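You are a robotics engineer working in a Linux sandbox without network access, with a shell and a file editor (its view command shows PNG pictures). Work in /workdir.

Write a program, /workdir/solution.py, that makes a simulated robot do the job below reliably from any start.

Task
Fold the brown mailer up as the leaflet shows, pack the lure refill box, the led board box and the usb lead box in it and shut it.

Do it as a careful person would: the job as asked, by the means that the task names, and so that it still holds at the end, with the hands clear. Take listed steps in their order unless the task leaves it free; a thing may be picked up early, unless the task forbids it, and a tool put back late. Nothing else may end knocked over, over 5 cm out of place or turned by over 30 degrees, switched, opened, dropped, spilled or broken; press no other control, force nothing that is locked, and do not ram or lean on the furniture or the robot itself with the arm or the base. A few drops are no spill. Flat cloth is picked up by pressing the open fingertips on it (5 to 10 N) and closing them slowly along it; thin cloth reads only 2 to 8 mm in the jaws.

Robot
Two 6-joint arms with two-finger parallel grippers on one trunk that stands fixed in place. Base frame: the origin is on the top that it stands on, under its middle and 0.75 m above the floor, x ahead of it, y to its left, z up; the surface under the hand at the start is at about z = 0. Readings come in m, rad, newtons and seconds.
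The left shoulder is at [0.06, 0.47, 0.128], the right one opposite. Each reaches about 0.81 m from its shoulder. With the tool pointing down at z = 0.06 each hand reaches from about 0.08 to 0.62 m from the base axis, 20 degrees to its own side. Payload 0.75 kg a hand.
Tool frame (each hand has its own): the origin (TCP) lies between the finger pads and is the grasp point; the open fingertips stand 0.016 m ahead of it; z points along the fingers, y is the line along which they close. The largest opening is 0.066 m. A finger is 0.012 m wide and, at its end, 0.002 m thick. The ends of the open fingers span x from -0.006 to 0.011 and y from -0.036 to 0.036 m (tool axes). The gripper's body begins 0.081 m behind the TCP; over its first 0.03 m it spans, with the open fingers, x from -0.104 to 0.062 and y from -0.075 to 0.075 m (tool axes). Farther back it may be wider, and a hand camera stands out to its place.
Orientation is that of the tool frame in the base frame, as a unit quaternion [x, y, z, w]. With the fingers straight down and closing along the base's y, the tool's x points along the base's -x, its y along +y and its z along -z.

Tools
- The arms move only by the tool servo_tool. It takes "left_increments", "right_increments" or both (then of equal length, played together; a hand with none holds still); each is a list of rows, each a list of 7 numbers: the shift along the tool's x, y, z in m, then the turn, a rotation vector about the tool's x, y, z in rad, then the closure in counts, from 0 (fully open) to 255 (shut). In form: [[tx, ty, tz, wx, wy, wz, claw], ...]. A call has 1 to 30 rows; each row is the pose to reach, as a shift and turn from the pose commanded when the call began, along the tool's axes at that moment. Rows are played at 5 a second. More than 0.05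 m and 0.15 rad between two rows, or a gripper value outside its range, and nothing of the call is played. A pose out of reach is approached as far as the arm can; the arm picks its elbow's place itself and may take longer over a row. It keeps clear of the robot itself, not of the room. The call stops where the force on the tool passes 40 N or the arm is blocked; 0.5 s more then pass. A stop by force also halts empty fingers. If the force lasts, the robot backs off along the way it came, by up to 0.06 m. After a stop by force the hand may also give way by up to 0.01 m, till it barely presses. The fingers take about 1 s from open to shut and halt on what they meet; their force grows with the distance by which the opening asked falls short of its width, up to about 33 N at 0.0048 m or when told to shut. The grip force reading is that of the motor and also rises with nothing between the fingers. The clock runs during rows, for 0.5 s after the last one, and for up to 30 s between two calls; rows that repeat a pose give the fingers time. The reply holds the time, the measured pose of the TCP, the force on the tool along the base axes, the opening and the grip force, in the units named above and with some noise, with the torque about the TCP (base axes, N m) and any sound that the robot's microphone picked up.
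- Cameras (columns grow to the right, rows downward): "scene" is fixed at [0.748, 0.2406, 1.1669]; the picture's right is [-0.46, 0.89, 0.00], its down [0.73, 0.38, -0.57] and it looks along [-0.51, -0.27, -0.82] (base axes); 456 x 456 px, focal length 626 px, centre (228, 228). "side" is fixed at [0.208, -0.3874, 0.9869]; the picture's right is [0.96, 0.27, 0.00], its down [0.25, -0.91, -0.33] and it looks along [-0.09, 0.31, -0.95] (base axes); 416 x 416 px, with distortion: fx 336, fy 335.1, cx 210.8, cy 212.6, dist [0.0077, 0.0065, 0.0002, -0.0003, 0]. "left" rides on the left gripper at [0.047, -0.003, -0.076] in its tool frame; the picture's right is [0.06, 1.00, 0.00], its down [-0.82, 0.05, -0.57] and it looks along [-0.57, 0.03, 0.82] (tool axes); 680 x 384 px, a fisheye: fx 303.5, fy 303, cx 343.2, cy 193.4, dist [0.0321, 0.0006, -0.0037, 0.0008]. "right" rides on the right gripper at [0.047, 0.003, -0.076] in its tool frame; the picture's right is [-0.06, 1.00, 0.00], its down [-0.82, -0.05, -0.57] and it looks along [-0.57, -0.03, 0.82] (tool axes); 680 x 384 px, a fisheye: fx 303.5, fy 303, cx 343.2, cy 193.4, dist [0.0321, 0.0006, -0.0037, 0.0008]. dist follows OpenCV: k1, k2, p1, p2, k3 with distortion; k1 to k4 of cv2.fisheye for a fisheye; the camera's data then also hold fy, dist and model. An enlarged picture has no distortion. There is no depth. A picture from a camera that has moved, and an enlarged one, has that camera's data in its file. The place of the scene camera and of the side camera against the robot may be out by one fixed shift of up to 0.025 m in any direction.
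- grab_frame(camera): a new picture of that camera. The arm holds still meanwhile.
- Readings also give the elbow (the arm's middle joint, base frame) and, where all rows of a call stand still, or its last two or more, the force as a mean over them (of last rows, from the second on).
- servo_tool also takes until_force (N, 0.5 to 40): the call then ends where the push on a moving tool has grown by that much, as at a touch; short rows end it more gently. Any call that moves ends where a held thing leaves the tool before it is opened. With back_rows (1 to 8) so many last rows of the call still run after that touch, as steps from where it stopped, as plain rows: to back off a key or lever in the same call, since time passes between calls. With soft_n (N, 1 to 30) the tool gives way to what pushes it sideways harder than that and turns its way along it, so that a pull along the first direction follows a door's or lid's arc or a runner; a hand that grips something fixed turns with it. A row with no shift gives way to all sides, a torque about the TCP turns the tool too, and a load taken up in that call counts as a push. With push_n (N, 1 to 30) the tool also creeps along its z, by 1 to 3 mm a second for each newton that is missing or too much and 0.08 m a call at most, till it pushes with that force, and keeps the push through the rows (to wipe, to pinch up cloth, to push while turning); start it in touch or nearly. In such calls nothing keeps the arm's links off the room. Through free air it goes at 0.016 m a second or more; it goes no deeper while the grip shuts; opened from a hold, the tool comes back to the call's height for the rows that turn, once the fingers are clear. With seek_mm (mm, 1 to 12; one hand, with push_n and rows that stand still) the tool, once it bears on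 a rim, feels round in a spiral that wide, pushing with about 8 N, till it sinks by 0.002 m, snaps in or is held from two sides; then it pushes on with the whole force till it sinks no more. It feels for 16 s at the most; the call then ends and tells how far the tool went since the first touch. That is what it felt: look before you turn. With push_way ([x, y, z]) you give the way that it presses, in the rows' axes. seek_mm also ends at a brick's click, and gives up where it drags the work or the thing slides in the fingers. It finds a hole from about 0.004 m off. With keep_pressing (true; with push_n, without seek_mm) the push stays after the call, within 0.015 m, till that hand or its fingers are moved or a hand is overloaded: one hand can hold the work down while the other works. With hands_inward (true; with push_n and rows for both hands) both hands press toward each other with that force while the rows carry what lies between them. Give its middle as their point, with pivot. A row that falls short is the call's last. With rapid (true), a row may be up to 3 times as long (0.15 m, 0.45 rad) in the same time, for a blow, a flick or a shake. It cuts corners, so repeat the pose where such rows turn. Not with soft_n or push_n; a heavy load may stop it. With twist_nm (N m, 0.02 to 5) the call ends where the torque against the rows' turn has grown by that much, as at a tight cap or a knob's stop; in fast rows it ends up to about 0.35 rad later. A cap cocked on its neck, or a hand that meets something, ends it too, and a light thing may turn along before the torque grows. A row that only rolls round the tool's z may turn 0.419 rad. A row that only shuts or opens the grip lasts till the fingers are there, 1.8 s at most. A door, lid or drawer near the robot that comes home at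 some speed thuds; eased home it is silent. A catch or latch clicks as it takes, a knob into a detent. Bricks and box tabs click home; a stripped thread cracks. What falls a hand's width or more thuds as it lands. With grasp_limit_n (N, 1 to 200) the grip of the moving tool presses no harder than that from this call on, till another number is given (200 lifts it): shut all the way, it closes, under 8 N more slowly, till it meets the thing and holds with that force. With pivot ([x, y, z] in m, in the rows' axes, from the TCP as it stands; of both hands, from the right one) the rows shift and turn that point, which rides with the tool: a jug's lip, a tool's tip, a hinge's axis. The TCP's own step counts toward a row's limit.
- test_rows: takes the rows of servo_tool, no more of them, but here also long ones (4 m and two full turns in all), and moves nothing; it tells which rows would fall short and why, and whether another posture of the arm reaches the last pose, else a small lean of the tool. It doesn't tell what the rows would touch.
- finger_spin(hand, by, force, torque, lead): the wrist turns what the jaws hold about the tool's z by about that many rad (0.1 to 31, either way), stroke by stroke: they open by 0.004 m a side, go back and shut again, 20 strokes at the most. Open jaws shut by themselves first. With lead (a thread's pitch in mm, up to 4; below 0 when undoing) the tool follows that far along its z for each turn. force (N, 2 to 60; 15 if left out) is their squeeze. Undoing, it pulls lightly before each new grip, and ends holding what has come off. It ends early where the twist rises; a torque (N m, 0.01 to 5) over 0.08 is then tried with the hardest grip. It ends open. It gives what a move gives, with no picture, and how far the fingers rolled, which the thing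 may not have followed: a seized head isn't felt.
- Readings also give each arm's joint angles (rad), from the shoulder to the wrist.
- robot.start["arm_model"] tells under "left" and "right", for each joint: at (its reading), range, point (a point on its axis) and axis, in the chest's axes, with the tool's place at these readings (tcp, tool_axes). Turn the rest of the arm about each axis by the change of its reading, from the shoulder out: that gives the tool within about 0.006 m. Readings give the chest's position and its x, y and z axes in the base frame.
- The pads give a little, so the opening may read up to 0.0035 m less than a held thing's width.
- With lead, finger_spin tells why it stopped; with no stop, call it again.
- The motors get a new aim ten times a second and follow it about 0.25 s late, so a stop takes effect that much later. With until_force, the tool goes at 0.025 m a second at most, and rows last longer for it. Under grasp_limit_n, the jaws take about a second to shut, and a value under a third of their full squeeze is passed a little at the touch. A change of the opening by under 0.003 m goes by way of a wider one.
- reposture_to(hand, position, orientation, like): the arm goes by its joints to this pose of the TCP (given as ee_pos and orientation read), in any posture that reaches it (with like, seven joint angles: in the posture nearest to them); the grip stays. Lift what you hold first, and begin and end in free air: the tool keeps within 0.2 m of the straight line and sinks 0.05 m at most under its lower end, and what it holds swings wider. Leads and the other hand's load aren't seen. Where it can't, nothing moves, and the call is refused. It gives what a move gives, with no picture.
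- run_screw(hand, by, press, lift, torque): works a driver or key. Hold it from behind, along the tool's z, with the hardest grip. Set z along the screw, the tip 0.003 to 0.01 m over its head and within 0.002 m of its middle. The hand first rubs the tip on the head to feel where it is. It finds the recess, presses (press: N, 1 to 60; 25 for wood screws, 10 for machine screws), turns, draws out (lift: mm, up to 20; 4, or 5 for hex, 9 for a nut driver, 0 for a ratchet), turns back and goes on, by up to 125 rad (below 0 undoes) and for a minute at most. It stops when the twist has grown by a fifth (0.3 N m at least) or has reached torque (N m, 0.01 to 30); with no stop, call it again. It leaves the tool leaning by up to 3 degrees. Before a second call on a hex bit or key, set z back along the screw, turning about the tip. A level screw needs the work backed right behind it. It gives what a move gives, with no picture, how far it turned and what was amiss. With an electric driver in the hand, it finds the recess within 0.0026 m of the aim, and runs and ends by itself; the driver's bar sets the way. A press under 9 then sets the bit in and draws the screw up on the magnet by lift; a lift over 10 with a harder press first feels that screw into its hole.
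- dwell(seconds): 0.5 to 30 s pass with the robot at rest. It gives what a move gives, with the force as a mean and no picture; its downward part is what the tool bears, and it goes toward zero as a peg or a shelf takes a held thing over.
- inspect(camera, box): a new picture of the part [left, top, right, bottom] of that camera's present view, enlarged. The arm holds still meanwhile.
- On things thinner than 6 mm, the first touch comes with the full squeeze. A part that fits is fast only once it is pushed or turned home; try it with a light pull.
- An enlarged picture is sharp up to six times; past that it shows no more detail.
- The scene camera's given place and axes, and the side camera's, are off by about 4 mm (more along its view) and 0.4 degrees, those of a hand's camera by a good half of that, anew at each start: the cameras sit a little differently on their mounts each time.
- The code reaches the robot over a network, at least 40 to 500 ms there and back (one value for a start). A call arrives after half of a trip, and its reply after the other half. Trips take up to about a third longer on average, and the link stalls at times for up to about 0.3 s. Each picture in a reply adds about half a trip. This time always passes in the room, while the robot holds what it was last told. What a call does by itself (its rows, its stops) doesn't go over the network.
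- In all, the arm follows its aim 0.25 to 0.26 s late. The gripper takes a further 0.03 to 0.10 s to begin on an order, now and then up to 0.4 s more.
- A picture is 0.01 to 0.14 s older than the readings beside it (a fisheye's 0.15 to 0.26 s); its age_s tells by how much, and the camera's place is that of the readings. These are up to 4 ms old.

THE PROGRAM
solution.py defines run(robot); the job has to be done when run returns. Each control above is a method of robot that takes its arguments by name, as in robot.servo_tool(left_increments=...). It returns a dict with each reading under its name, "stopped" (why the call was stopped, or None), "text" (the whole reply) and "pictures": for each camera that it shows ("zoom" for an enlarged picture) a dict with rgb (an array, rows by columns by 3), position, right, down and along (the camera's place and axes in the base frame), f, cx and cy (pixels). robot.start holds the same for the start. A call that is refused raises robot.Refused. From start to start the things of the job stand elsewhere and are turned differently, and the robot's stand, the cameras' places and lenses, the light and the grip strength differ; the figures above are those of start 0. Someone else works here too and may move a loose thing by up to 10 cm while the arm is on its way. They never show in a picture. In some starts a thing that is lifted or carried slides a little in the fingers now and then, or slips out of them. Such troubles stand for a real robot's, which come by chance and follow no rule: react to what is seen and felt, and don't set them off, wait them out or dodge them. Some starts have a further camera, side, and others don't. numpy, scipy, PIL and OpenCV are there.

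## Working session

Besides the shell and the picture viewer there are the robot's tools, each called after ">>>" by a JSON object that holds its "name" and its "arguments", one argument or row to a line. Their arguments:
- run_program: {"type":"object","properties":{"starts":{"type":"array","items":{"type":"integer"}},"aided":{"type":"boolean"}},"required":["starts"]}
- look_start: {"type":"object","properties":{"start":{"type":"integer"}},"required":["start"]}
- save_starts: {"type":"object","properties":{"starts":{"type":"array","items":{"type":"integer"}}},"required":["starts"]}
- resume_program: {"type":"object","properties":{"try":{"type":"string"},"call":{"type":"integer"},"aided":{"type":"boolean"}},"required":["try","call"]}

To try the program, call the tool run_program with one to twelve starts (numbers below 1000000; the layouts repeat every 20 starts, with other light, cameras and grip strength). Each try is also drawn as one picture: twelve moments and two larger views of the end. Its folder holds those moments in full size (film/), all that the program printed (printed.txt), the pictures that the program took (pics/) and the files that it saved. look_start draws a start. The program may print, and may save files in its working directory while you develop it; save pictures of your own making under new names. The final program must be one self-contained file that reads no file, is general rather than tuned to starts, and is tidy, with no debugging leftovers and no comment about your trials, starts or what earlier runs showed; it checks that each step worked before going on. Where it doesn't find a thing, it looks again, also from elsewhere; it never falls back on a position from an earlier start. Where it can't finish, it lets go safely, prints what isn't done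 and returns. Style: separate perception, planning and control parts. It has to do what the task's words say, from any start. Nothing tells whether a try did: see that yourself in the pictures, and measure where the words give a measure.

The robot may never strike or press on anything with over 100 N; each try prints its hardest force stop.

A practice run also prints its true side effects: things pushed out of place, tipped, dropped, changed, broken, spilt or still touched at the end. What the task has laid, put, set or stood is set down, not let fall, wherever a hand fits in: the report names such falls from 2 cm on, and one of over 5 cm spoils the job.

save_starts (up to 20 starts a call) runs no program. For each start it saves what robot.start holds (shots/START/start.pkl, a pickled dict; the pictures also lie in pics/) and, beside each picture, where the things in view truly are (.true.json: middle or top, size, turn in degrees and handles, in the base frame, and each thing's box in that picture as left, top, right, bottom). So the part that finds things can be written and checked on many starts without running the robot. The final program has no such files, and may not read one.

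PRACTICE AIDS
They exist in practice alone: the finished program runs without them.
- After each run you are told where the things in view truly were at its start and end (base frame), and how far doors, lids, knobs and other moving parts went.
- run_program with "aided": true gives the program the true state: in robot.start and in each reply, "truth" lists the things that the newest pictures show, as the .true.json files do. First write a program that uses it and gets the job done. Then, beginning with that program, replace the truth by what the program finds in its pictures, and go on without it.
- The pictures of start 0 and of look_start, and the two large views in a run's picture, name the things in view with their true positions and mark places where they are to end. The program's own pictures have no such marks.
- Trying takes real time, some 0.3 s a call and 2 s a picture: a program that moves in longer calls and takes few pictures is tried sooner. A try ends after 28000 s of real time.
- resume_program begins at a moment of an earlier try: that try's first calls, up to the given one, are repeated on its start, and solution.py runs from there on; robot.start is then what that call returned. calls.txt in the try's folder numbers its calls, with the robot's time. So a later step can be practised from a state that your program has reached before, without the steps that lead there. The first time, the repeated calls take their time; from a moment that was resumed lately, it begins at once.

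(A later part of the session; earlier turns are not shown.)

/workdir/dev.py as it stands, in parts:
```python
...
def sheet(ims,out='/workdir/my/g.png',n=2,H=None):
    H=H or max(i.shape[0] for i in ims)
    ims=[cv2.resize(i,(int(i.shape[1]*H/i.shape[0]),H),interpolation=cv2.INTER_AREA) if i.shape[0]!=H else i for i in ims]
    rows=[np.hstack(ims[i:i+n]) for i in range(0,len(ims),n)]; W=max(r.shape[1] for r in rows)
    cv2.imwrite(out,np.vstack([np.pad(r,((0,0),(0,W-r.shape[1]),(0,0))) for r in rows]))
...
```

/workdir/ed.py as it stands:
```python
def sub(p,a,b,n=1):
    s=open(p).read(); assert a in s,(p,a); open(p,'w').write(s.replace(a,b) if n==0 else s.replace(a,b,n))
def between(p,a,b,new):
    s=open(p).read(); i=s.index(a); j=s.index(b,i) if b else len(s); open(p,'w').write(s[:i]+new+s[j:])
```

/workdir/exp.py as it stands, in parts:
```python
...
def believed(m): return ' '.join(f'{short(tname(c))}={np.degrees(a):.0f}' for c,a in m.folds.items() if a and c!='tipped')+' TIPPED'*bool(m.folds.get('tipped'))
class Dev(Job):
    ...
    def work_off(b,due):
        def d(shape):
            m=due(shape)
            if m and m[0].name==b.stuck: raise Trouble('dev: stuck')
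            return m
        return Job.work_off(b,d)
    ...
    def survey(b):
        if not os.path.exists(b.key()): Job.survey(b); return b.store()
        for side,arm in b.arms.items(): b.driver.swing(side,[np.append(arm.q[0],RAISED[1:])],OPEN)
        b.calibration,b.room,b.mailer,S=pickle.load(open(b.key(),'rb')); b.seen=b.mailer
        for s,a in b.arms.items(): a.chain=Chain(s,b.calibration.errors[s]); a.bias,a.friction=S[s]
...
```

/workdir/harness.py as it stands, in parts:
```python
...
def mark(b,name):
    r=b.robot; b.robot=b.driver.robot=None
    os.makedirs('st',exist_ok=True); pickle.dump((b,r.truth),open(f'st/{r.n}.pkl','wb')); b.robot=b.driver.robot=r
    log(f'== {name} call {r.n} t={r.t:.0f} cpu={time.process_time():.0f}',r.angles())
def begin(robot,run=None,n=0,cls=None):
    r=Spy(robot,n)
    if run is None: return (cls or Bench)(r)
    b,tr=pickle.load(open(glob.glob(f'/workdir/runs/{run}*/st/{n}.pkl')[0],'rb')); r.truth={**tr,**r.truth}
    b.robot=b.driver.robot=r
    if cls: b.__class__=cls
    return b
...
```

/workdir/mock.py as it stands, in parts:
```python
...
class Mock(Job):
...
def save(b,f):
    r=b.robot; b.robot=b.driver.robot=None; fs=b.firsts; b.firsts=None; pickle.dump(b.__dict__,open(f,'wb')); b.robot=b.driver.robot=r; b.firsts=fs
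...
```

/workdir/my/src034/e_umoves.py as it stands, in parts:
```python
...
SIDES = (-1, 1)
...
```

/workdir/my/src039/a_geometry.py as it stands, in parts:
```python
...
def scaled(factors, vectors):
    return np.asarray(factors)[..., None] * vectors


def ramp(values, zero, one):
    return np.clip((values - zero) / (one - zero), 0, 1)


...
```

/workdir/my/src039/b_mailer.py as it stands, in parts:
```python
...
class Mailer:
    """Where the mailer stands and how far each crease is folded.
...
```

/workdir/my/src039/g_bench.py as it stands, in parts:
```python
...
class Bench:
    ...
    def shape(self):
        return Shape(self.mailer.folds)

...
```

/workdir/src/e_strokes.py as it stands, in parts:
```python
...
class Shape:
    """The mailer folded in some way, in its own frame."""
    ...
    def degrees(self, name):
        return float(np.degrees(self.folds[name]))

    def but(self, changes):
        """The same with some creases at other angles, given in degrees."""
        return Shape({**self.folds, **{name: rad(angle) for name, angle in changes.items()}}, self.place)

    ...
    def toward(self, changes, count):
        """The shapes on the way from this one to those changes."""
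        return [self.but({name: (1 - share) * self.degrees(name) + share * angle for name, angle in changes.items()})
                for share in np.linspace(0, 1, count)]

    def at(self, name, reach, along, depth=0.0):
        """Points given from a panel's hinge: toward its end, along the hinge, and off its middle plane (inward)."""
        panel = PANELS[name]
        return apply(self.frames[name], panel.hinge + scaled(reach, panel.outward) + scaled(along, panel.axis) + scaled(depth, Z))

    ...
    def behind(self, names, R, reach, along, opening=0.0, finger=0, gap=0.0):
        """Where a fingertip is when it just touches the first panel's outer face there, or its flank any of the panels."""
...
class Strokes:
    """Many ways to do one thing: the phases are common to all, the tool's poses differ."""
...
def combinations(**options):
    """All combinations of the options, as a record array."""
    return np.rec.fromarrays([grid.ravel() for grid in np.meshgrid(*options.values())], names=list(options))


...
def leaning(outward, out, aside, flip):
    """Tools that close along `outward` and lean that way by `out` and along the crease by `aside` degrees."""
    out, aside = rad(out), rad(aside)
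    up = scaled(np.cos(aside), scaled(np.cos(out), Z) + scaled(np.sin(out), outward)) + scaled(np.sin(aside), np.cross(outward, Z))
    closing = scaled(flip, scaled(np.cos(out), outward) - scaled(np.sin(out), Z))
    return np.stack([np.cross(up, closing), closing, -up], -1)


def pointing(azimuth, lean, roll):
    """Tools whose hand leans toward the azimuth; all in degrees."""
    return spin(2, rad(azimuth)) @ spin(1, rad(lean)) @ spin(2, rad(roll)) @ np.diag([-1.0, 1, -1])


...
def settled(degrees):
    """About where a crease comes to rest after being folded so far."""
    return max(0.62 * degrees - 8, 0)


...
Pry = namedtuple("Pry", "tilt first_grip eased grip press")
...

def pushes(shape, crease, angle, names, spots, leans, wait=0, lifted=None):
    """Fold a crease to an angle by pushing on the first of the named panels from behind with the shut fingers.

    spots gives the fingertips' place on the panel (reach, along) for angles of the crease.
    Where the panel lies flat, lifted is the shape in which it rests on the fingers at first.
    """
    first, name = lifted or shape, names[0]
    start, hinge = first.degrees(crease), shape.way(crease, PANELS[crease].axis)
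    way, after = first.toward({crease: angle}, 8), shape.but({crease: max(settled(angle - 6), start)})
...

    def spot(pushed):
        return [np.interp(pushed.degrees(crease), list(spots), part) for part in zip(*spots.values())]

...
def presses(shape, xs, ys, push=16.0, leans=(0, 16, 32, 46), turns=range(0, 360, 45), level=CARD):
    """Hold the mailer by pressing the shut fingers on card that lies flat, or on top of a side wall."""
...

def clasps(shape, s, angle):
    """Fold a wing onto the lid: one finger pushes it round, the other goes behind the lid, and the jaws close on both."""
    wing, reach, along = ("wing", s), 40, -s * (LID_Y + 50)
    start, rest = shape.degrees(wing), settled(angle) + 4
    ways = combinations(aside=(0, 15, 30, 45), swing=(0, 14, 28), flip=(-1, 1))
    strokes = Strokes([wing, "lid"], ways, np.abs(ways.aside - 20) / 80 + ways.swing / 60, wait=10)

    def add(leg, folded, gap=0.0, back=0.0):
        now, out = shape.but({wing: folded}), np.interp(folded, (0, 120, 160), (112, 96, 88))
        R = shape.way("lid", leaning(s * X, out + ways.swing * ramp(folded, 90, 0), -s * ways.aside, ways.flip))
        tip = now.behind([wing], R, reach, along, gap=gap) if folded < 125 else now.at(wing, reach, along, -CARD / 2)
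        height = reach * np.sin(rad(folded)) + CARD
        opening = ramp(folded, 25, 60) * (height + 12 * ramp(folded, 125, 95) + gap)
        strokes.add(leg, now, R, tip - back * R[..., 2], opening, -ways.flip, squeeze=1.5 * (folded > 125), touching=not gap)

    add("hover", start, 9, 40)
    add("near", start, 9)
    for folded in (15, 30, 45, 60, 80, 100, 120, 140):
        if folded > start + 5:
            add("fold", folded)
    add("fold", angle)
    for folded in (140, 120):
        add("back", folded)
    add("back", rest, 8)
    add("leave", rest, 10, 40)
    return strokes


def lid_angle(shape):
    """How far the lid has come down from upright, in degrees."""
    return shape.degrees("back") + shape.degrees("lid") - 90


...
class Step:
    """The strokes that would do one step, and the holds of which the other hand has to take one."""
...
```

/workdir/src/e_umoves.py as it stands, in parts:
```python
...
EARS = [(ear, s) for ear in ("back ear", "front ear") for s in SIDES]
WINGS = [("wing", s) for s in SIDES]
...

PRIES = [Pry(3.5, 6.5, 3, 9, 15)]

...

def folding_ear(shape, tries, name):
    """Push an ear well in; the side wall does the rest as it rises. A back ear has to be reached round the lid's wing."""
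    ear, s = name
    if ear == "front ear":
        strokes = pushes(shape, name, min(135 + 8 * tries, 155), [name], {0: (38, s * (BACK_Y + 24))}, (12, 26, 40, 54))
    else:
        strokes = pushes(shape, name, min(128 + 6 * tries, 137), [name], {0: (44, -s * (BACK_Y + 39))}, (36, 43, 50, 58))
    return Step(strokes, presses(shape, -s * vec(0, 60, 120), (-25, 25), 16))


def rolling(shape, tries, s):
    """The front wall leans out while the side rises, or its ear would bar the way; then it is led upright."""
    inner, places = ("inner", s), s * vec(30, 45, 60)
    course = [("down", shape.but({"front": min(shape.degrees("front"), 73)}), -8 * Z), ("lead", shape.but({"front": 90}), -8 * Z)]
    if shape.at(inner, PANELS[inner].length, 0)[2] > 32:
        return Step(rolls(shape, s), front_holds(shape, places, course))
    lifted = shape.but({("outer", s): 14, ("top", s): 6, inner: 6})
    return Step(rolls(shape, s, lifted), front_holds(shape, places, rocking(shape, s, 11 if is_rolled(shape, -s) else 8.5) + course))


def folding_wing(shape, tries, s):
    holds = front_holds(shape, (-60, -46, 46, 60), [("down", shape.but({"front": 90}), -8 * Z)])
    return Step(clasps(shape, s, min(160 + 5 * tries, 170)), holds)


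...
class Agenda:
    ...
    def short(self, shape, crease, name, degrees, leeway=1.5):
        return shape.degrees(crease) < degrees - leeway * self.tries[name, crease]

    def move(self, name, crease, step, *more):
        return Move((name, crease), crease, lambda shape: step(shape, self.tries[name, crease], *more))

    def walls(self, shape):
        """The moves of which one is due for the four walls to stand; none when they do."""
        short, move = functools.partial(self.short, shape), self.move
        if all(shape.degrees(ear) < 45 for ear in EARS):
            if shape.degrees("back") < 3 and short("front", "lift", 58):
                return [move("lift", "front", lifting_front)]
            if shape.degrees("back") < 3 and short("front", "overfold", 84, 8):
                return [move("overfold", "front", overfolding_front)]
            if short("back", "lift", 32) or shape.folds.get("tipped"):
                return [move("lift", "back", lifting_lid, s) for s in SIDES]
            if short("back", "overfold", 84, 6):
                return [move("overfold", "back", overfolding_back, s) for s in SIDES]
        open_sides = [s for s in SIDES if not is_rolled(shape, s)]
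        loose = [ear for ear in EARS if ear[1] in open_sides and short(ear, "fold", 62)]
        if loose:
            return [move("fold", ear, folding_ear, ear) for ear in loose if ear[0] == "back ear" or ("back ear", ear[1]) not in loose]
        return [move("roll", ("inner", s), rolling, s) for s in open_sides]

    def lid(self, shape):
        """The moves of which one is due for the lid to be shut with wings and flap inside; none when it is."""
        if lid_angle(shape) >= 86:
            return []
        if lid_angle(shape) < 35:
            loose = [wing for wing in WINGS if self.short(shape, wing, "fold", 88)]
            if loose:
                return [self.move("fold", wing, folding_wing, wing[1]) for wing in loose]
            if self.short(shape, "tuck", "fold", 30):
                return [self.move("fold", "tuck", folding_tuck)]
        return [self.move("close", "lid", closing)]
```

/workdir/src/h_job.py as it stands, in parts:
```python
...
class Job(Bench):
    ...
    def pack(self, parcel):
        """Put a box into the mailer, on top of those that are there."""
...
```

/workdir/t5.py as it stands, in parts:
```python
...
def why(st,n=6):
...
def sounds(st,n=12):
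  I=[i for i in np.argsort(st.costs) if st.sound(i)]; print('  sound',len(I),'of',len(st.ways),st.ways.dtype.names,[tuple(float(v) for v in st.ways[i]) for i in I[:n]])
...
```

```bash
cd /workdir; W=220 ./lg 040 4; tail -5 runs/040_start4/out.txt; W=200 ./lg 040 8 | grep -v "glance sh" | head -120
```

```text
== cal call 2 t=5 cpu=1 |  | [269, -150, 2] 112 t0
  [5] glance sh0.95 mv [ 0.2 -1.1 -0.2]
PROBE (2, 6.5, 2, 9, 15) grip op65.3 g6 A-8.8,2.3 Bz-0.3 | raise op65.2 g6 A-8.3,2.2 Bz1.7 e2.2 | fold op64.0 g8 A-11.0,2.4 Bz12.5 e12.7
  [15] glance sh0.98 mv [1.4 5.  0.2]
PROBE (3.5, 5, 3, 9, 15) grip op60.9 g4 A-2.2,2.4 Bz-0.4 | raise op60.8 g5 A-6.2,2.0 Bz1.5 e2.1 | fold op59.8 g7 A-8.4,2.5 Bz10.1 e10.7
  [25] glance sh0.96 mv [ 0.4  5.4 -0.3]
PROBE (3.5, 7.5, 3, 7.5, 15) grip op61.4 g6 A-1.3,2.3 Bz-0.3 | raise op60.6 g7 A-4.7,2.2 Bz1.3 e1.8 | fold op60.1 g6 A-7.3,2.8 Bz10.2 e10.7
  [35] glance sh0.96 mv [-3.  11.2  0.5]
nohover
  [37] glance sh0.96 mv [-0.1 -0.1 -0. ]
PROBE (5, 5, 5, 9, 18) grip op57.6 g4 A2.7,2.7 Bz-0.6 | raise op56.6 g4 A-3.1,2.6 Bz2.2 e2.4 | fold op56.3 g4 A-4.6,2.8 Bz8.8 e9.5
  [47] glance sh0.96 mv [ 1.3  6.6 -0.7]
PROBE (3.5, 6.5, 5, 12, 15) grip op60.2 g6 A-1.3,2.2 Bz-0.5 | raise op59.7 g5 A-5.3,2.3 Bz3.3 e3.8 | fold op59.4 g12 A-7.3,3.0 Bz10.6 e10.8
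  [57] glance sh0.97 mv [-2.9 10.5  0.5] FW~0
== probed call 57 t=104 cpu=4 |  | [234, -168, 2] 112 t0
good [(5, 5, 5, 9, 18), (3.5, 5, 3, 9, 15), (3.5, 7.5, 3, 7.5, 15), (3.5, 6.5, 5, 12, 15), (2, 6.5, 2, 9, 15)]
dev.Trouble: the arms cannot get at the mailer to lift front

                                ~~~~~~~~~~~^^^^^^^^^
  File "/workdir/src/h_job.py", line 36, in prepare
    raise Trouble(f"the arms cannot get at the mailer to {' '.join(map(str, moves[0].name))}")
dev.Trouble: the arms cannot get at the mailer to lift front

== cal call 2 t=4 cpu=1 |  | [206, -16, 2] -109 t0
PROBE (2, 6.5, 2, 9, 15) grip op59.6 g6 A1.2,1.8 Bz-0.7 | raise op59.6 g6 A0.4,2.1 Bz1.5 e2.1 | fold op59.3 g10 A-0.4,2.8 Bz11.7 e12.0
PROBE (3.5, 5, 3, 9, 15) grip op61.9 g3 A5.4,2.3 Bz-0.5 | raise op58.0 g8 A1.7,2.3 Bz1.4 e1.3 | fold op58.0 g7 A1.2,2.7 Bz10.4 e10.6
PROBE (3.5, 7.5, 3, 7.5, 15) grip op61.0 g5 A7.3,1.8 Bz-0.8 | raise op57.1 g9 A3.8,2.0 Bz1.1 e1.6 | fold op56.9 g8 A-1.6,2.9 Bz10.2 e10.4
PROBE (5, 5, 5, 9, 18) grip op58.7 g3 A8.9,2.8 Bz-1.0 | raise op54.3 g1 A4.2,1.9 Bz1.5 e0.0 | fold op53.6 g0 A3.4,2.1 Bz7.5 e0.0
PROBE (3.5, 6.5, 5, 12, 15) grip op60.7 g5 A7.6,1.8 Bz-0.9 | raise op53.2 g0 A3.6,1.9 Bz2.7 e0.0 | fold op53.2 g0 A3.3,2.1 Bz9.0 e0.0
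== probed call 55 t=108 cpu=3 |  | [227, -26, 2] -109 t0
good [(2, 6.5, 2, 9, 15), (3.5, 7.5, 3, 7.5, 15), (3.5, 5, 3, 9, 15)]
 plan ('lift', 'front') 0.15 R:alo=62,asi=0,fli=1 0s
[60] grip r tip [-61.2 -88.8   0.4] err [ 2.6 -5.4 -1.5] F [-11.  -7.  23.] op 62.1
[61] raise r tip [-59.8 -87.1   1.4] err [ 3.9 -3.7 -1.7] F [-12.  -6.  13.] op 61.4
    snap 62 | FW=2 | [228, -28, 2] -109 t0
[63] fold r tip [-59.  -74.5  25.2] err [ 4.4 -3.3 -4.3] F [12. -8. 21.] op 60.0
    snap 64 | FW=49 | [230, -28, 2] -109 t0
== FW=20 call 67 t=131 cpu=4 | FW=22 | [233, -28, 2] -109 t0
 plan ('lift', 'front') 0.01 R:alo=30,asi=0,fli=1 0s
[72] grip r tip [-29.2 -79.9   1.4] err [ 2.4  4.  -1.6] F [-4. -2. 15.] op 46.0
   TEXT 73 ['stopped in row 1 (right hand): the held thing left the tool; the commanded pose is now the measured one']
   TEXT 74 ['stopped in row 9 (right hand): the held thing left the tool; the commanded pose is now the measured one']
[75] fold r tip [-30.1 -68.5  19.8] err [ 1.5  4.2 -6.3] F [10. -4. 16.] op 43.7
    snap 76 | FW=88 | [235, -27, 2] -109 t0
== FW=44 call 79 t=149 cpu=5 | FW=46 | [237, -27, 2] -109 t0
 plan ('lift', 'front') 0.02 R:alo=30,asi=0,fli=1 0s
[84] grip r tip [-30.5 -68.2   1.8] err [ 1.2  6.7 -1.2] F [-9. -2.  8.] op 27.9
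[85] fold r tip [-31.6 -54.4   3.5] err [-0.   1.4 -1.3] F [11. -6. 18.] op 2.1
    snap 86 | FW=126 | [240, -26, 2] -109 t0
== FW=67 call 89 t=170 cpu=5 | FW=68 | [244, -27, 2] -110 t0
 plan ('overfold', 'front') 0.0 R:alo=-45,asi=0,fli=1 0s
[94] fold r tip [ 43.7 -31.9   8.6] err [ 0.4 -0.   0. ] F [ 6. -7. 18.] op 21.4
    snap 95 | FW=139 LFE=-4 RFE=-4 | [246, -29, 2] -110 t0
== FW=82 call 99 t=200 cpu=7 | FW=83 | [253, -29, 2] -110 t0
 plan ('lift', 'back') 0.67 R:azi=45,lea=52,rol=315,fol=0 L:alo=-60,asi=0,fli=-1 0s
 plan ('lift', 'back') 0.67 R:azi=45,lea=52,rol=315,fol=0 L:alo=-30,asi=0,fli=-1 0s
[109] grip l tip [ 31.3 -64.3  44. ] err [-0.3 -1.9 -0.1] F [-6. -3. -0.] op 2.2
[110] rock l tip [ 19.5 -62.5  93.3] err [-2.3 -0.  -6.4] F [ 5.  3. -0.] op 2.2
[112] down l tip [ 31.2 -68.7  44.7] err [-0.6 -6.2  0.6] F [-10.  -8.   5.] op 2.1
    snap 113 | BW=2 FW=93 RLW=4 ROW=2 | [242, -22, 11] -107 t8
[114] shift l tip [13.5 -3.6  3.2] err [-3.2 -7.  -0.6] F [ 2. -1. 23.] op 0.0
    snap 115 | BW=10 FW=76 L=6 RLW=3 | [234, -16, 2] -107 t0
[116] fold r tip [ 91.9  50.6 140.7] err [0.7 3.6 5.4] F [-4.  5. -0.] op 0.3
    snap 117 | BW=81 FW=76 L=9 RLW=6 | [234, -15, 2] -107 t0
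== FW=78 BW=41 call 123 t=261 cpu=10 | BW=41 FW=76 | [234, -15, 2] -107 t0
 plan ('overfold', 'back') 0.83 R:azi=60,lea=68,rol=270,fol=0 L:x=-158,y=0,azi=150,lea=36,rol=180 2s
[130] grip l tip [-157.2   -1.7    7.1] err [-0.3 -1.2 -0.3] F [ 2. -2. 32.] op 0.0
[133] fold r tip [61.9 -7.9 56. ] err [-1.3  5.1  4.4] F [2. 5. 7.] op 0.3
    snap 134 | BW=140 FW=76? LBE=-7 L=12 RBE=-7 | [234, -15, 2] -108 t0
== FW=75 BW=84 call 140 t=306 cpu=13 | BW=83 FW=76? | [234, -14, 2] -108 t0
 plan ('fold', ('back ear', -1)) 0.49 L:azi=180,lea=58,rol=270,fol=0 R:x=120,y=-25,azi=0,lea=0,rol=315 0s
[148] grip r tip [121.4 -22.9   1.8] err [ 0.2  3.  -1.3] F [-4. -2. 25.] op 0.3
[150] fold l tip [-70.5  26.4  43.3] err [-2.8  1.8 -1.2] F [-3.  0.  2.] op 0.0
    snap 151 | BW=106 FW=76 LBE=7 L=-4 RLW=-2 | [216, -6, 2] -99 t0
== FW=75 BW=82 LBE=10 call 156 t=345 cpu=15 | BW=106? FW=76? LBE=8 L=-4? | [216, -7, 2] -98 t0
 plan ('fold', ('back ear', -1)) 1.07 L:azi=180,lea=58,rol=270,fol=0 R:x=120,y=-25,azi=0,lea=0,rol=270 0s
[163] grip r tip [119.7 -24.7   1.7] err [-0.3  1.7 -1.3] F [-3. -3. 23.] op 0.3
[165] fold l tip [-66.7  26.3  41.1] err [-2.6 -1.5 -3.8] F [-3. -2.  2.] op 0.0
    snap 166 | BW=82 FW=76 LBE=129 L=-4? | [215, -7, 2] -98 t0
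== FW=75 BW=78 LBE=70 call 171 t=371 cpu=17 | BW=82? FW=76? LBE=69 L=-4? | [215, -7, 2] -98 t0
 plan ('fold', ('front ear', -1)) 0.36 L:azi=255,lea=12,rol=90,fol=0 R:x=120,y=-25,azi=0,lea=0,rol=45 1s
[179] grip r tip [121.3 -20.9   1.9] err [ 0.1  2.6 -1.1] F [-7.  1. 22.] op 0.3
[181] fold l tip [-96.3 -20.1  29.8] err [-20.    3.9  -5.5] F [-34.  -5.  10.] op 0.0
    snap 182 | BW=78? FW=92 LBE=69 LFE=100 | [222, -17, 2] -101 t0
  [187] NO sh0.81 mv [ 8.   7.8 -3.3] BAD LFE=72/54 LFE~67
  [192] seen sh0.89 mv [ 7.7  6.5 -3.4] LFE~2
== FW=82 BW=78 LFE=54 LBE=69 call 192 t=417 cpu=21 | BW=78? FW=83? LBE=69? LFE=54? | [222, -15, 2] -102 t0
 plan ('fold', ('front ear', -1)) 0.17 L:azi=180,lea=12,rol=135,fol=0 R:x=120,y=-25,azi=0,lea=0,rol=270 1s
[199] grip r tip [120.  -24.5   1.9] err [-0.   1.9 -1.1] F [-5. -2. 22.] op 0.0
[201] fold l tip [-69.1 -27.9  28.3] err [-2.1 -0.4 -2. ] F [-5. -2.  1.] op 0.4
    snap 202 | BW=78 FW=81 LBE=69 LFE=132 | [222, -15, 2] -102 t0
== FW=78 BW=78 LFE=71 LBE=68 call 207 t=445 cpu=22 | BW=78? FW=81? LBE=69 LFE=71 | [221, -16, 2] -101 t0
 slide R:alo=40,asi=0,fli=1 [ 219.2  -21.7 -101.7] -> [219.2  78.3  28.3] 14
[212] grip r tip [-42.5 -63.7  42.5] err [-0.8  1.7 -1. ] F [-7. -0.  1.] op 2.1
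 plan ('fold', ('back ear', 1)) 0.38 L:azi=30,lea=50,rol=0,fol=0.5 R:x=-60,y=-25,azi=0,lea=0,rol=180 7s
[223] grip r tip [-61.3 -26.1   1.9] err [ 0.2 -1.  -1.1] F [ 1.  2. 18.] op 0.0
[225] fold l tip [69.2 28.2 46.7] err [ 0.4  0.8 -0.5] F [-1.  4.  0.] op 0.0
    snap 226 | BW=75 FW=76 LBE=69 LFE=71 RBE=120 RLW=6 | [219, 89, 2] 31 t0
== FW=77 BW=75 LFE=74 LBE=71 RBE=63 RLW=7 call 231 t=502 cpu=31 | BW=75 FW=76 LBE=69 LFE=71 RBE=64 RLW=6 | [219, 88, 2] 31 t0
 plan ('fold', ('front ear', 1)) 0.32 L:azi=330,lea=12,rol=45,fol=0 R:x=-60,y=-25,azi=0,lea=0,rol=135 0s
[238] grip r tip [-60.9 -25.2   1.6] err [ 0.1 -1.3 -1.4] F [ 4.  6. 21.] op 0.0
[240] fold l tip [ 77.1 -25.9  27.6] err [ 1.5 -1.1 -5.6] F [1. 1. 0.] op 0.0
    snap 241 | BW=75 FW=75 LBE=69 LFE=71 RBE=64 RFE=135 RLW=6? | [219, 87, 2] 31 t0
== FW=74 BW=74 LFE=73 LBE=71 RFE=76 RBE=65 RLW=7 call 246 t=529 cpu=32 | BW=75 FW=73 LBE=69 LFE=71 RBE=64 RFE=72 RLW=6? | [219, 87, 2] 31 t0
 slide L:alo=40,asi=0,fli=1 [216.9  80.1  30.4] -> [316.9  80.1 100.4] 8
[251] grip l tip [-39.9 -66.4  35.1] err [ 1.8  1.5 -7.9] F [-1. -4. -1.] op 1.7
 plan ('roll', ('inner', -1)) 0.21 R:alo=0,asi=0,fli=-1 L:alo=-60,asi=-12,fli=-1 3s
[261] grip l tip [ 61.8 -68.4  42.6] err [0.1 1.2 0.5] F [ 3.  3. -0.] op 2.4
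[262] rock l tip [ 68.2 -71.   65.4] err [ 1.  -1.5 -3.7] F [-4. -4. -2.] op 2.4
[264] down l tip [ 63.3 -68.5  42. ] err [ 1.6  1.1 -0.1] F [ 0. -1. 11.] op 2.4
    snap 265 | BW=75 FW=72 LBE=69 LFE=71 LIW=7 LOW=13 LWT=8 RBE=64 RFE=72 RLW=6? | [320, 85, 2] 101 t0
[266] raise r tip [-110.2   -4.1   81.1] err [-2.2 -2.2  4.3] F [-3.  5.  2.] op 54.9
    snap 267 | BW=75 FW=71 LBE=90 LFE=90 LIW=6 LOW=90 LWT=7 RBE=64 RFE=72 RLW=6? | [319, 86, 2] 100 t0
[268] lead l tip [ 63.5 -54.8  44.2] err [1.8 1.6 0.1] F [-4. -4.  6.] op 2.4
    snap 269 | BW=75? FW=90 LBE=90 LFE=90 LIW=6 LOW=90 LWT=7 RBE=64 RFE=72 RLW=6? | [319, 86, 2] 101 t0
[270] fold r tip [-79.4  -5.4  57.1] err [-1.8 -3.6  8.1] F [-6.  5.  4.] op 40.4
    snap 271 | BW=72 FW=90 LBE=100 LFE=90 LIW=34 LOW=90 LWT=61 RBE=64 RFE=72 RLW=6? | [319, 86, 2] 101 t0
[274] finish r tip [-82.   -5.5  41.7] err [ 7.2 -3.5 19.2] F [ 7. -4. 10.] op 25.7
    snap 275 | BW=72 FW=87 LBE=89 LFE=89 LIW=110 LOW=89 LWT=34 RBE=64 RFE=72 RLW=6? | [319, 86, 2] 101 t0
  [279] NO sh0.76 mv [-7.5  4.5  0.6] BAD LFE=86/80 LWT=15/34 LIW=102/60 LWT~21 LIW~21
  [283] seen sh0.84 mv [-7.6  8.5  0.5] LIW~4
== FW=85 BW=72 LFE=83 LBE=72 LOW=50 LWT=42 LIW=52 RFE=71 RBE=63 RLW=7 call 283 t=613 cpu=38 | BW=72? FW=82? LBE=73? LFE=80? LIW=60? LOW=50? LWT=34? RBE=64? RFE=72? RLW=6 | [317, 79, 2] 101 t0
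 plan ('roll', ('inner', -1)) 0.31 R:alo=0,asi=0,fli=-1 L:alo=-60,asi=-12,fli=-1 0s
[289] grip l tip [ 60.7 -58.4  42.7] err [-0.9  1.5 -1.3] F [2. 2. 3.] op 2.4
[291] down l tip [ 61.2 -67.6  41.1] err [-0.5  1.4 -1.2] F [1. 3. 6.] op 2.4
    snap 292 | BW=72? FW=72 LBE=72 LFE=72 LIW=60 LOW=49 LWT=34 RBE=64 RFE=72 RLW=6? | [315, 79, 2] 101 t0
[293] raise r tip [-72.4  -5.4  88.9] err [10.5 -3.2 40.7] F [-5. 11. 25.] op 52.8
    snap 294 | BW=71 FW=72 LBE=75 LFE=75 LIW=73 LOW=53 LWT=39 RBE=64 RFE=72 RLW=6? | [315, 80, 2] 101 t0
[295] lead l tip [ 61.5 -55.4  42.4] err [-0.2  0.9 -1.7] F [-5. -3.  6.] op 2.4
    snap 296 | BW=71 FW=89 LBE=75 LFE=86 LIW=74 LOW=53 LWT=39 RBE=64 RFE=72 RLW=6? | [315, 80, 2] 102 t0
[297] fold r tip [-71.5  -6.   78.4] err [ 5.6 -3.7 29.1] F [-4.  6. 17.] op 38.7
    snap 298 | BW=71 FW=89 LBE=80 LFE=86 LIW=74 LOW=55 LWT=38 RBE=64 RFE=72 RLW=6? | [315, 80, 2] 102 t0
[301] finish r tip [-75.5  -6.9  70.3] err [13.1 -4.2 47.8] F [ 6. -1. 29.] op 14.3
    snap 302 | BW=72 FW=82 LBE=86 LFE=82 LIW=77 LOW=56 LWT=36 RBE=64 RFE=72 RLW=6? | [315, 80, 2] 102 t0
   TEXT 303 ['stopped in row 3 (right hand): the force on the tool passed its limit at 43 N (the readings are from after the stop); the commanded pose is now the measured one']
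[303] back+open+leave STOPPED r tip [-79.1  -7.   71.8] err [0. 0. 0.] F [ 2. -0.  5.] op 27.7
== FW=85 BW=74 LFE=90 LBE=92 LOW=42 LWT=70 LIW=47 RFE=70 RBE=64 RLW=6 RIW=5 call 306 t=659 cpu=41 | BW=74 FW=82 LBE=73 LFE=79 LIW=78 LOW=48 LWT=36 RBE=64? RFE=72 RLW=6? | [315, 80, 2] 102 t0
dev.Trouble: dev: stuck
```

```bash
cd /workdir
python3 - <<'E'
from dev import *
ims=[cv2.imread(f'runs/040_start8/f{n}.png') for n in (151,166,182,267,271,275)]
sheet(ims,n=3,H=456)
E
```

```text
(no output)
```

View /workdir/my/g.png

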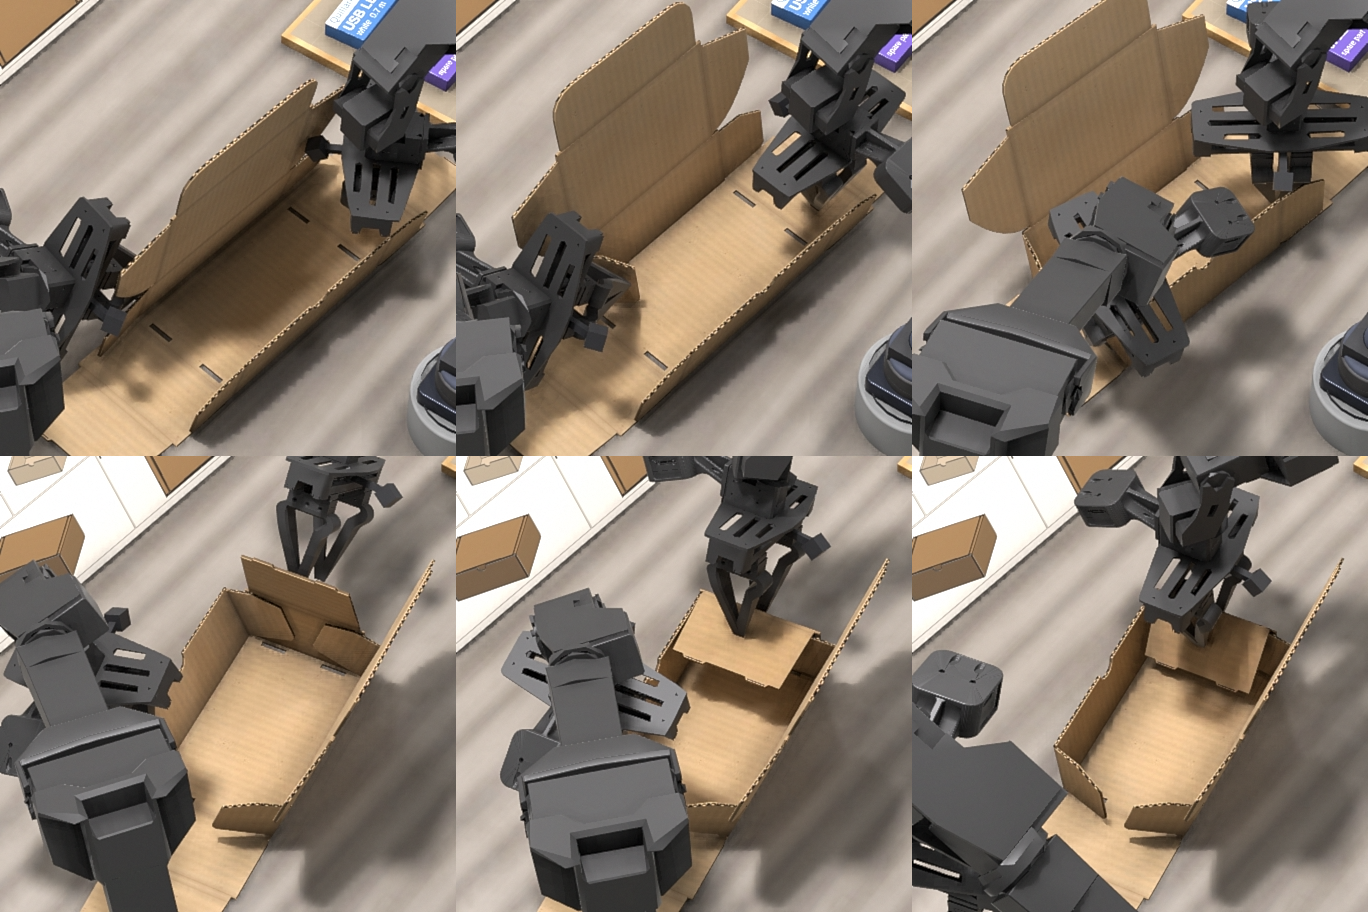

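```bash
cd /workdir; python3 - <<'E'
from ed import *
between('src/e_strokes.py','def pushes','    def spot(pushed)','''def pushes(shape, crease, angle, names, spots, leans, wait=0, lifted=None, follows=(0, 0.25, 0.5), gives=0):
    """Fold a crease to an angle by pushing on the first of the named panels from behind with the shut fingers.

    spots gives the fingertips' place on the panel (reach, along) for angles of the crease.
    Where the panel lies flat, lifted is the shape in which it rests on the fingers at first.
    The hand turns along with the panel by one of the shares in follows; the panel's parent gives by some degrees.
    """
    first, name, parent = lifted or shape, names[0], PANELS[crease].parent
    start, hinge = first.degrees(crease), shape.way(crease, PANELS[crease].axis)
    way, after = first.toward({crease: angle}, 8), shape.but({crease: max(settled(angle - 6), start)})
    if gives:
        way = [pushed.but({parent: shape.degrees(parent) + gives * np.cos(pushed.folds[crease])}) for pushed in way]
    ways = combinations(azimuth=range(0, 360, 15), lean=leans, roll=range(0, 360, 45), follow=follows, rise=(0, 20)[:1 + bool(gives)])

    def turned(pushed):
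        share = (pushed.degrees(crease) - start) / (angle - start)
        follow = Rotation.from_rotvec(scaled(ways.follow * share * rad(angle - start), hinge)).as_matrix()
        return follow @ pointing(ways.azimuth, ways.lean - ways.rise * max(share, 0) ** 2, ways.roll)

''')
between('src/e_strokes.py','def clasps','def lid_angle','''def clasps(shape, name, angle, reach, y, asides, wait):
    """Fold a flap onto its panel: one finger pushes it round, the other goes behind the panel, and the jaws close on both.

    y tells where the fingertips are in the flat blank. The hand leans from the side toward the blank's end by one of the asides.
    """
    s, parent = name[1], PANELS[name].parent
    start, rest = shape.degrees(name), settled(angle)
    ways = combinations(aside=asides, swing=(0, 14, 28), flip=(-1, 1))
    strokes = Strokes([name, parent], ways, np.abs(ways.aside - np.mean(asides)) / 80 + ways.swing / 60, wait=wait)

    def add(leg, folded, gap=0.0, back=0.0):
        now, out = shape.but({name: folded}), np.interp(folded, (0, 120, 160), (112, 96, 88))
        R = shape.way(parent, leaning(s * X, out + ways.swing * ramp(folded, 90, 0), -s * np.sign(y) * ways.aside, ways.flip))
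        tip = now.behind([name], R, reach, -s * y, gap=gap) if folded < 125 else now.at(name, reach, -s * y, -CARD / 2)
        height = reach * np.sin(rad(folded)) + CARD
        opening = min(ramp(folded, 25, 60) * (height + 24 * ramp(folded, 140, 100) + gap), OPEN)
        strokes.add(leg, now, R, tip - back * R[..., 2], opening, -ways.flip, squeeze=1.5 * (folded > 125), touching=not gap)

    add("hover", start, 9, 40)
    add("near", start, 9)
    for folded in (15, 30, 45, 60, 80, 100, 120, 140):
        if folded > start + 5:
            add("fold", folded)
    add("fold", angle)
    for folded in (140, 120):
        add("back", folded)
    add("back", rest, 8)
    add("leave", rest, 10, 40)
    return strokes


''')
sub('src/e_umoves.py','clasps(shape, s, min(160 + 5 * tries, 170))','clasps(shape, ("wing", s), min(160 + 5 * tries, 170), 40, LID_Y + 50, (0, 15, 30, 45), 10)')
sub('src/e_umoves.py','PRIES = [Pry(3.5, 6.5, 3, 9, 15)]','PRIES = [Pry(2, 6.5, 2, 9, 15), Pry(3, 5, 3, 9, 15), Pry(1, 6.5, 2, 10, 15), Pry(3, 7.5, 3, 7.5, 15)]')
between('src/e_umoves.py','def folding_ear','def rolling','''def folding_ear(shape, tries, name):
    """Fold an ear so far that it rests square; one that stands out would bar the side wall's way."""
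    ear, s = name
    if ear == "front ear":
        strokes = clasps(shape, name, min(165 + 4 * tries, 172), 36, FRONT_Y - 30, (60, 75, 90, 105), 3)
    else:
        spots = {0: (40, -s * (BACK_Y + 30)), 120: (42, -s * (BACK_Y + 24))}
        strokes = pushes(shape, name, min(163 + 4 * tries, 171), [name], spots, (44, 51, 58), 3, follows=(0.3, 0.45, 0.6), gives=12)
    holds = presses(shape, -s * vec(0, 60, 120), (-25, 25), 16)
    holds.costs += np.abs(holds.ways.x) / 400
    return Step(strokes, holds)


def righting_back(shape, tries, s):
    """The side wall's top strip can only cap the ears of walls that stand upright."""
    strokes = pushes(shape, "back", 98, ["lid", *WINGS], {0: (72, s * 95)}, (20, 38, 56))
    return Step(strokes, presses(shape, (-120, -45, 45, 120), [-20], 16))


''')
between('src/e_umoves.py','''        loose = [ear for ear in EARS''','''    def lid(self''','''        loose = [ear for ear in EARS if ear[1] in open_sides and short(ear, "fold", 81)]
        if loose:
            return [move("fold", ear, folding_ear, ear) for ear in loose if ear[0] == "back ear" or ("back ear", ear[1]) not in loose]
        if len(open_sides) == 2 and short("back", "right", 83, 3):
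            return [move("right", "back", righting_back, s) for s in SIDES]
        return [move("roll", ("inner", s), rolling, s) for s in open_sides]

''')
E
cat > t6.py <<'E'
from t5 import *
sh=Shape(Mailer(np.eye(4)).folds).but({'front':80,'back':84})
for n in (('back ear',1),('front ear',1)):
    s=sh if n[0]=='back ear' else sh.but({('back ear',1):88})
    st=folding_ear(s,0,n); sounds(st.strokes,30); why(st.strokes,10)
s=sh.but({**{e:88 for e in EARS},'back':73}); st=righting_back(s,0,1); sounds(st.strokes); why(st.strokes)
E
timeout 250 python3 t6.py
```

```text
  sound 43 of 1520 ('azimuth', 'lean', 'roll', 'follow', 'rise') [(30.0, 51.0, 180.0, 0.45, 0.0), (0.0, 44.0, 180.0, 0.3, 0.0), (30.0, 58.0, 180.0, 0.45, 20.0), (15.0, 58.0, 180.0, 0.45, 20.0), (30.0, 58.0, 270.0, 0.45, 20.0), (15.0, 51.0, 45.0, 0.6, 20.0), (15.0, 51.0, 315.0, 0.6, 20.0), (15.0, 51.0, 225.0, 0.6, 20.0), (45.0, 51.0, 180.0, 0.6, 0.0), (0.0, 51.0, 270.0, 0.3, 20.0), (0.0, 51.0, 225.0, 0.3, 20.0), (0.0, 51.0, 315.0, 0.3, 20.0), (45.0, 58.0, 270.0, 0.6, 20.0), (45.0, 58.0, 90.0, 0.6, 20.0), (30.0, 58.0, 225.0, 0.6, 20.0), (45.0, 58.0, 180.0, 0.6, 20.0), (0.0, 44.0, 45.0, 0.6, 20.0), (0.0, 51.0, 90.0, 0.45, 20.0), (0.0, 51.0, 0.0, 0.45, 20.0), (0.0, 51.0, 45.0, 0.45, 20.0), (0.0, 51.0, 270.0, 0.45, 20.0), (0.0, 51.0, 225.0, 0.45, 20.0), (0.0, 51.0, 315.0, 0.45, 20.0), (0.0, 58.0, 180.0, 0.3, 20.0), (0.0, 51.0, 315.0, 0.6, 20.0), (0.0, 51.0, 270.0, 0.6, 20.0), (0.0, 51.0, 0.0, 0.6, 20.0), (0.0, 51.0, 45.0, 0.6, 20.0), (0.0, 51.0, 90.0, 0.6, 20.0), (345.0, 44.0, 315.0, 0.3, 20.0)]
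  why [("5fold P ('wing', 1)", 73), ("6fold P ('wing', 1)", 73), ("10back P ('wing', 1)", 73), ("11back P ('wing', 1)", 73), ("7fold P ('wing', 1)", 66), ("9back P ('wing', 1)", 66), ("8fold P ('wing', 1)", 63), ("12back P ('wing', 1)", 63), ("4fold f ('wing', 1)", 60), ("4fold P ('wing', 1)", 59)]
  sound 24 of 24 ('aside', 'swing', 'flip') [(75.0, 0.0, 1.0), (75.0, 0.0, -1.0), (90.0, 0.0, 1.0), (90.0, 0.0, -1.0), (60.0, 0.0, -1.0), (60.0, 0.0, 1.0), (105.0, 0.0, -1.0), (105.0, 0.0, 1.0), (75.0, 14.0, 1.0), (75.0, 14.0, -1.0), (90.0, 14.0, 1.0), (90.0, 14.0, -1.0), (60.0, 14.0, -1.0), (60.0, 14.0, 1.0), (105.0, 14.0, -1.0), (105.0, 14.0, 1.0), (75.0, 28.0, 1.0), (75.0, 28.0, -1.0), (90.0, 28.0, 1.0), (90.0, 28.0, -1.0), (60.0, 28.0, -1.0), (60.0, 28.0, 1.0), (105.0, 28.0, -1.0), (105.0, 28.0, 1.0)]
  why []
  sound 208 of 208 ('azimuth', 'lean', 'roll', 'follow', 'rise') [(30.0, 56.0, 270.0, 0.0, 0.0), (30.0, 56.0, 315.0, 0.0, 0.0), (45.0, 56.0, 45.0, 0.0, 0.0), (45.0, 56.0, 0.0, 0.0, 0.0), (45.0, 56.0, 90.0, 0.0, 0.0), (45.0, 56.0, 225.0, 0.0, 0.0), (45.0, 56.0, 180.0, 0.0, 0.0), (45.0, 56.0, 135.0, 0.0, 0.0), (45.0, 56.0, 270.0, 0.0, 0.0), (45.0, 56.0, 315.0, 0.0, 0.0), (30.0, 56.0, 0.0, 0.0, 0.0), (30.0, 56.0, 45.0, 0.0, 0.0)]
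  why []
```

```bash
cd /workdir; cat > t7.py <<'E'
from mock import *
import mock
two=sys.argv[1]=='2'
if two:
    _f=dev.folding_ear
    def fe(shape,tries,name):
        ear,s=name
        if ear=='back ear' and shape.degrees(name)<45:
            holds = presses(shape, -s * vec(0, 60, 120), (-25, 25), 16); holds.costs += np.abs(holds.ways.x) / 400
            return Step(pushes(shape, name, 125, [name], {0: (40, -s * (BACK_Y + 30))}, (36,44, 51, 58), gives=12),holds)
        return _f(shape,0,name)
    dev.folding_ear=fe
for k in map(int,sys.argv[2:]):
    b=mock.Mock(k); t=time.process_time(); r='ok'
    try: b.work_off(b.agenda.walls); save(b,f'my/m{k}w.pkl')
    except Trouble as e: r='TROUBLE '+str(e)+' | '+believed(b.mailer)
    log(sys.argv[1],k,r,'slides',b.slid,f'sim {b.driver.t:.0f} cpu {time.process_time()-t:.0f}',*b.costs,flush=True)
E
(timeout 550 python3 t7.py 1 8 4 2 0 9 > my/a.txt 2>&1 &) ; timeout 550 python3 t7.py 2 8 4 2 0 9; sleep 5; cat my/a.txt
```

```text
2 8 ok slides 3 sim 526 cpu 26 0.2 0.3 0.6 0.0 0.7 2.0 1.2 0.7 1.1 0.6 0.4 0.6 0.9 0.9 0.2 0.5
2 4 ok slides 6 sim 582 cpu 33 0.3 0.4 0.4 0.4 0.7 0.8 0.5 0.5 0.6 0.5 1.0 1.3 1.7 1.7 0.9 1.1
2 2 ok slides 5 sim 534 cpu 27 0.0 0.0 0.0 0.0 0.7 0.9 0.6 1.3 0.8 0.6 1.2 0.8 0.9 0.9 0.8 0.2
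2 0 ok slides 6 sim 593 cpu 30 0.7 0.8 0.9 0.4 0.7 1.1 1.0 0.9 0.7 1.4 0.9 0.7 0.5 0.5 0.6 1.1
2 9 ok slides 6 sim 558 cpu 26 1.2 1.2 0.1 0.0 0.9 1.2 0.6 0.5 2.0 0.5 0.5 0.4 0.5 0.5 0.2 0.6
1 8 ok slides 3 sim 478 cpu 25 0.2 0.3 0.6 0.0 0.7 2.0 0.5 0.5 0.6 0.9 0.5 0.5 1.5 0.4
1 4 ok slides 6 sim 545 cpu 34 0.3 0.4 0.4 0.4 0.7 0.8 0.5 1.8 1.2 0.8 1.5 1.5 1.7 0.5
1 2 ok slides 4 sim 488 cpu 29 0.0 0.0 0.0 0.0 0.7 0.9 0.5 1.0 0.7 0.4 0.4 0.4 1.8 0.4
1 0 ok slides 6 sim 554 cpu 27 0.7 0.8 0.9 0.4 0.7 1.1 1.0 0.7 1.4 0.7 0.6 0.6 0.6 1.1
1 9 ok slides 6 sim 529 cpu 26 1.2 1.2 0.1 0.0 0.9 1.2 0.8 1.2 0.5 0.8 1.3 1.3 0.2 0.6
```

```bash
cd /workdir; python3 - <<'E'
from ed import *
sub('src/e_strokes.py','follows=(0, 0.25, 0.5), gives=0):','follows=(0, 0.25, 0.5), gives=0, rest=None):')
sub('src/e_strokes.py','shape.but({crease: max(settled(angle - 6), start)})\n','shape.but({crease: rest or max(settled(angle - 6), start)})\n')
sub('src/e_strokes.py','''pushed.folds[crease])}) for pushed in way]
''','''pushed.folds[crease])}) for pushed in way]
        after = after.but({parent: min(shape.degrees(parent), 76)})
''')
sub('src/e_umoves.py','(20, 38, 56))','(20, 38, 56), rest=84)')
E
cat > solution.py <<'E'
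import sys; sys.path.insert(0,'/workdir')
from exp import *
@guarded
def run(robot):
    b=begin(robot,cls=Dev); b.snaps=True; b.survey(); mark(b,'cal')
    b.patience={**b.patience,('lift','front'):8,('lift','back'):3,'roll':1,'fold':3}
    b.work_off(b.agenda.walls)
    for p in PARCELS: b.pack(p); mark(b,p.name)
    b.work_off(b.agenda.lid)
E
timeout 300 python3 mock.py 8
```

```text
8 ok [406.  44. 101.] slides 7 sim 722 cpu 40 0.2 0.3 0.6 0.0 0.7 2.0 0.5 0.5 0.6 1.1 1.7 1.8 0.4 |3| 0.0 0.0 0.0 |4| 0.1 0.1 1.7 0.4
```

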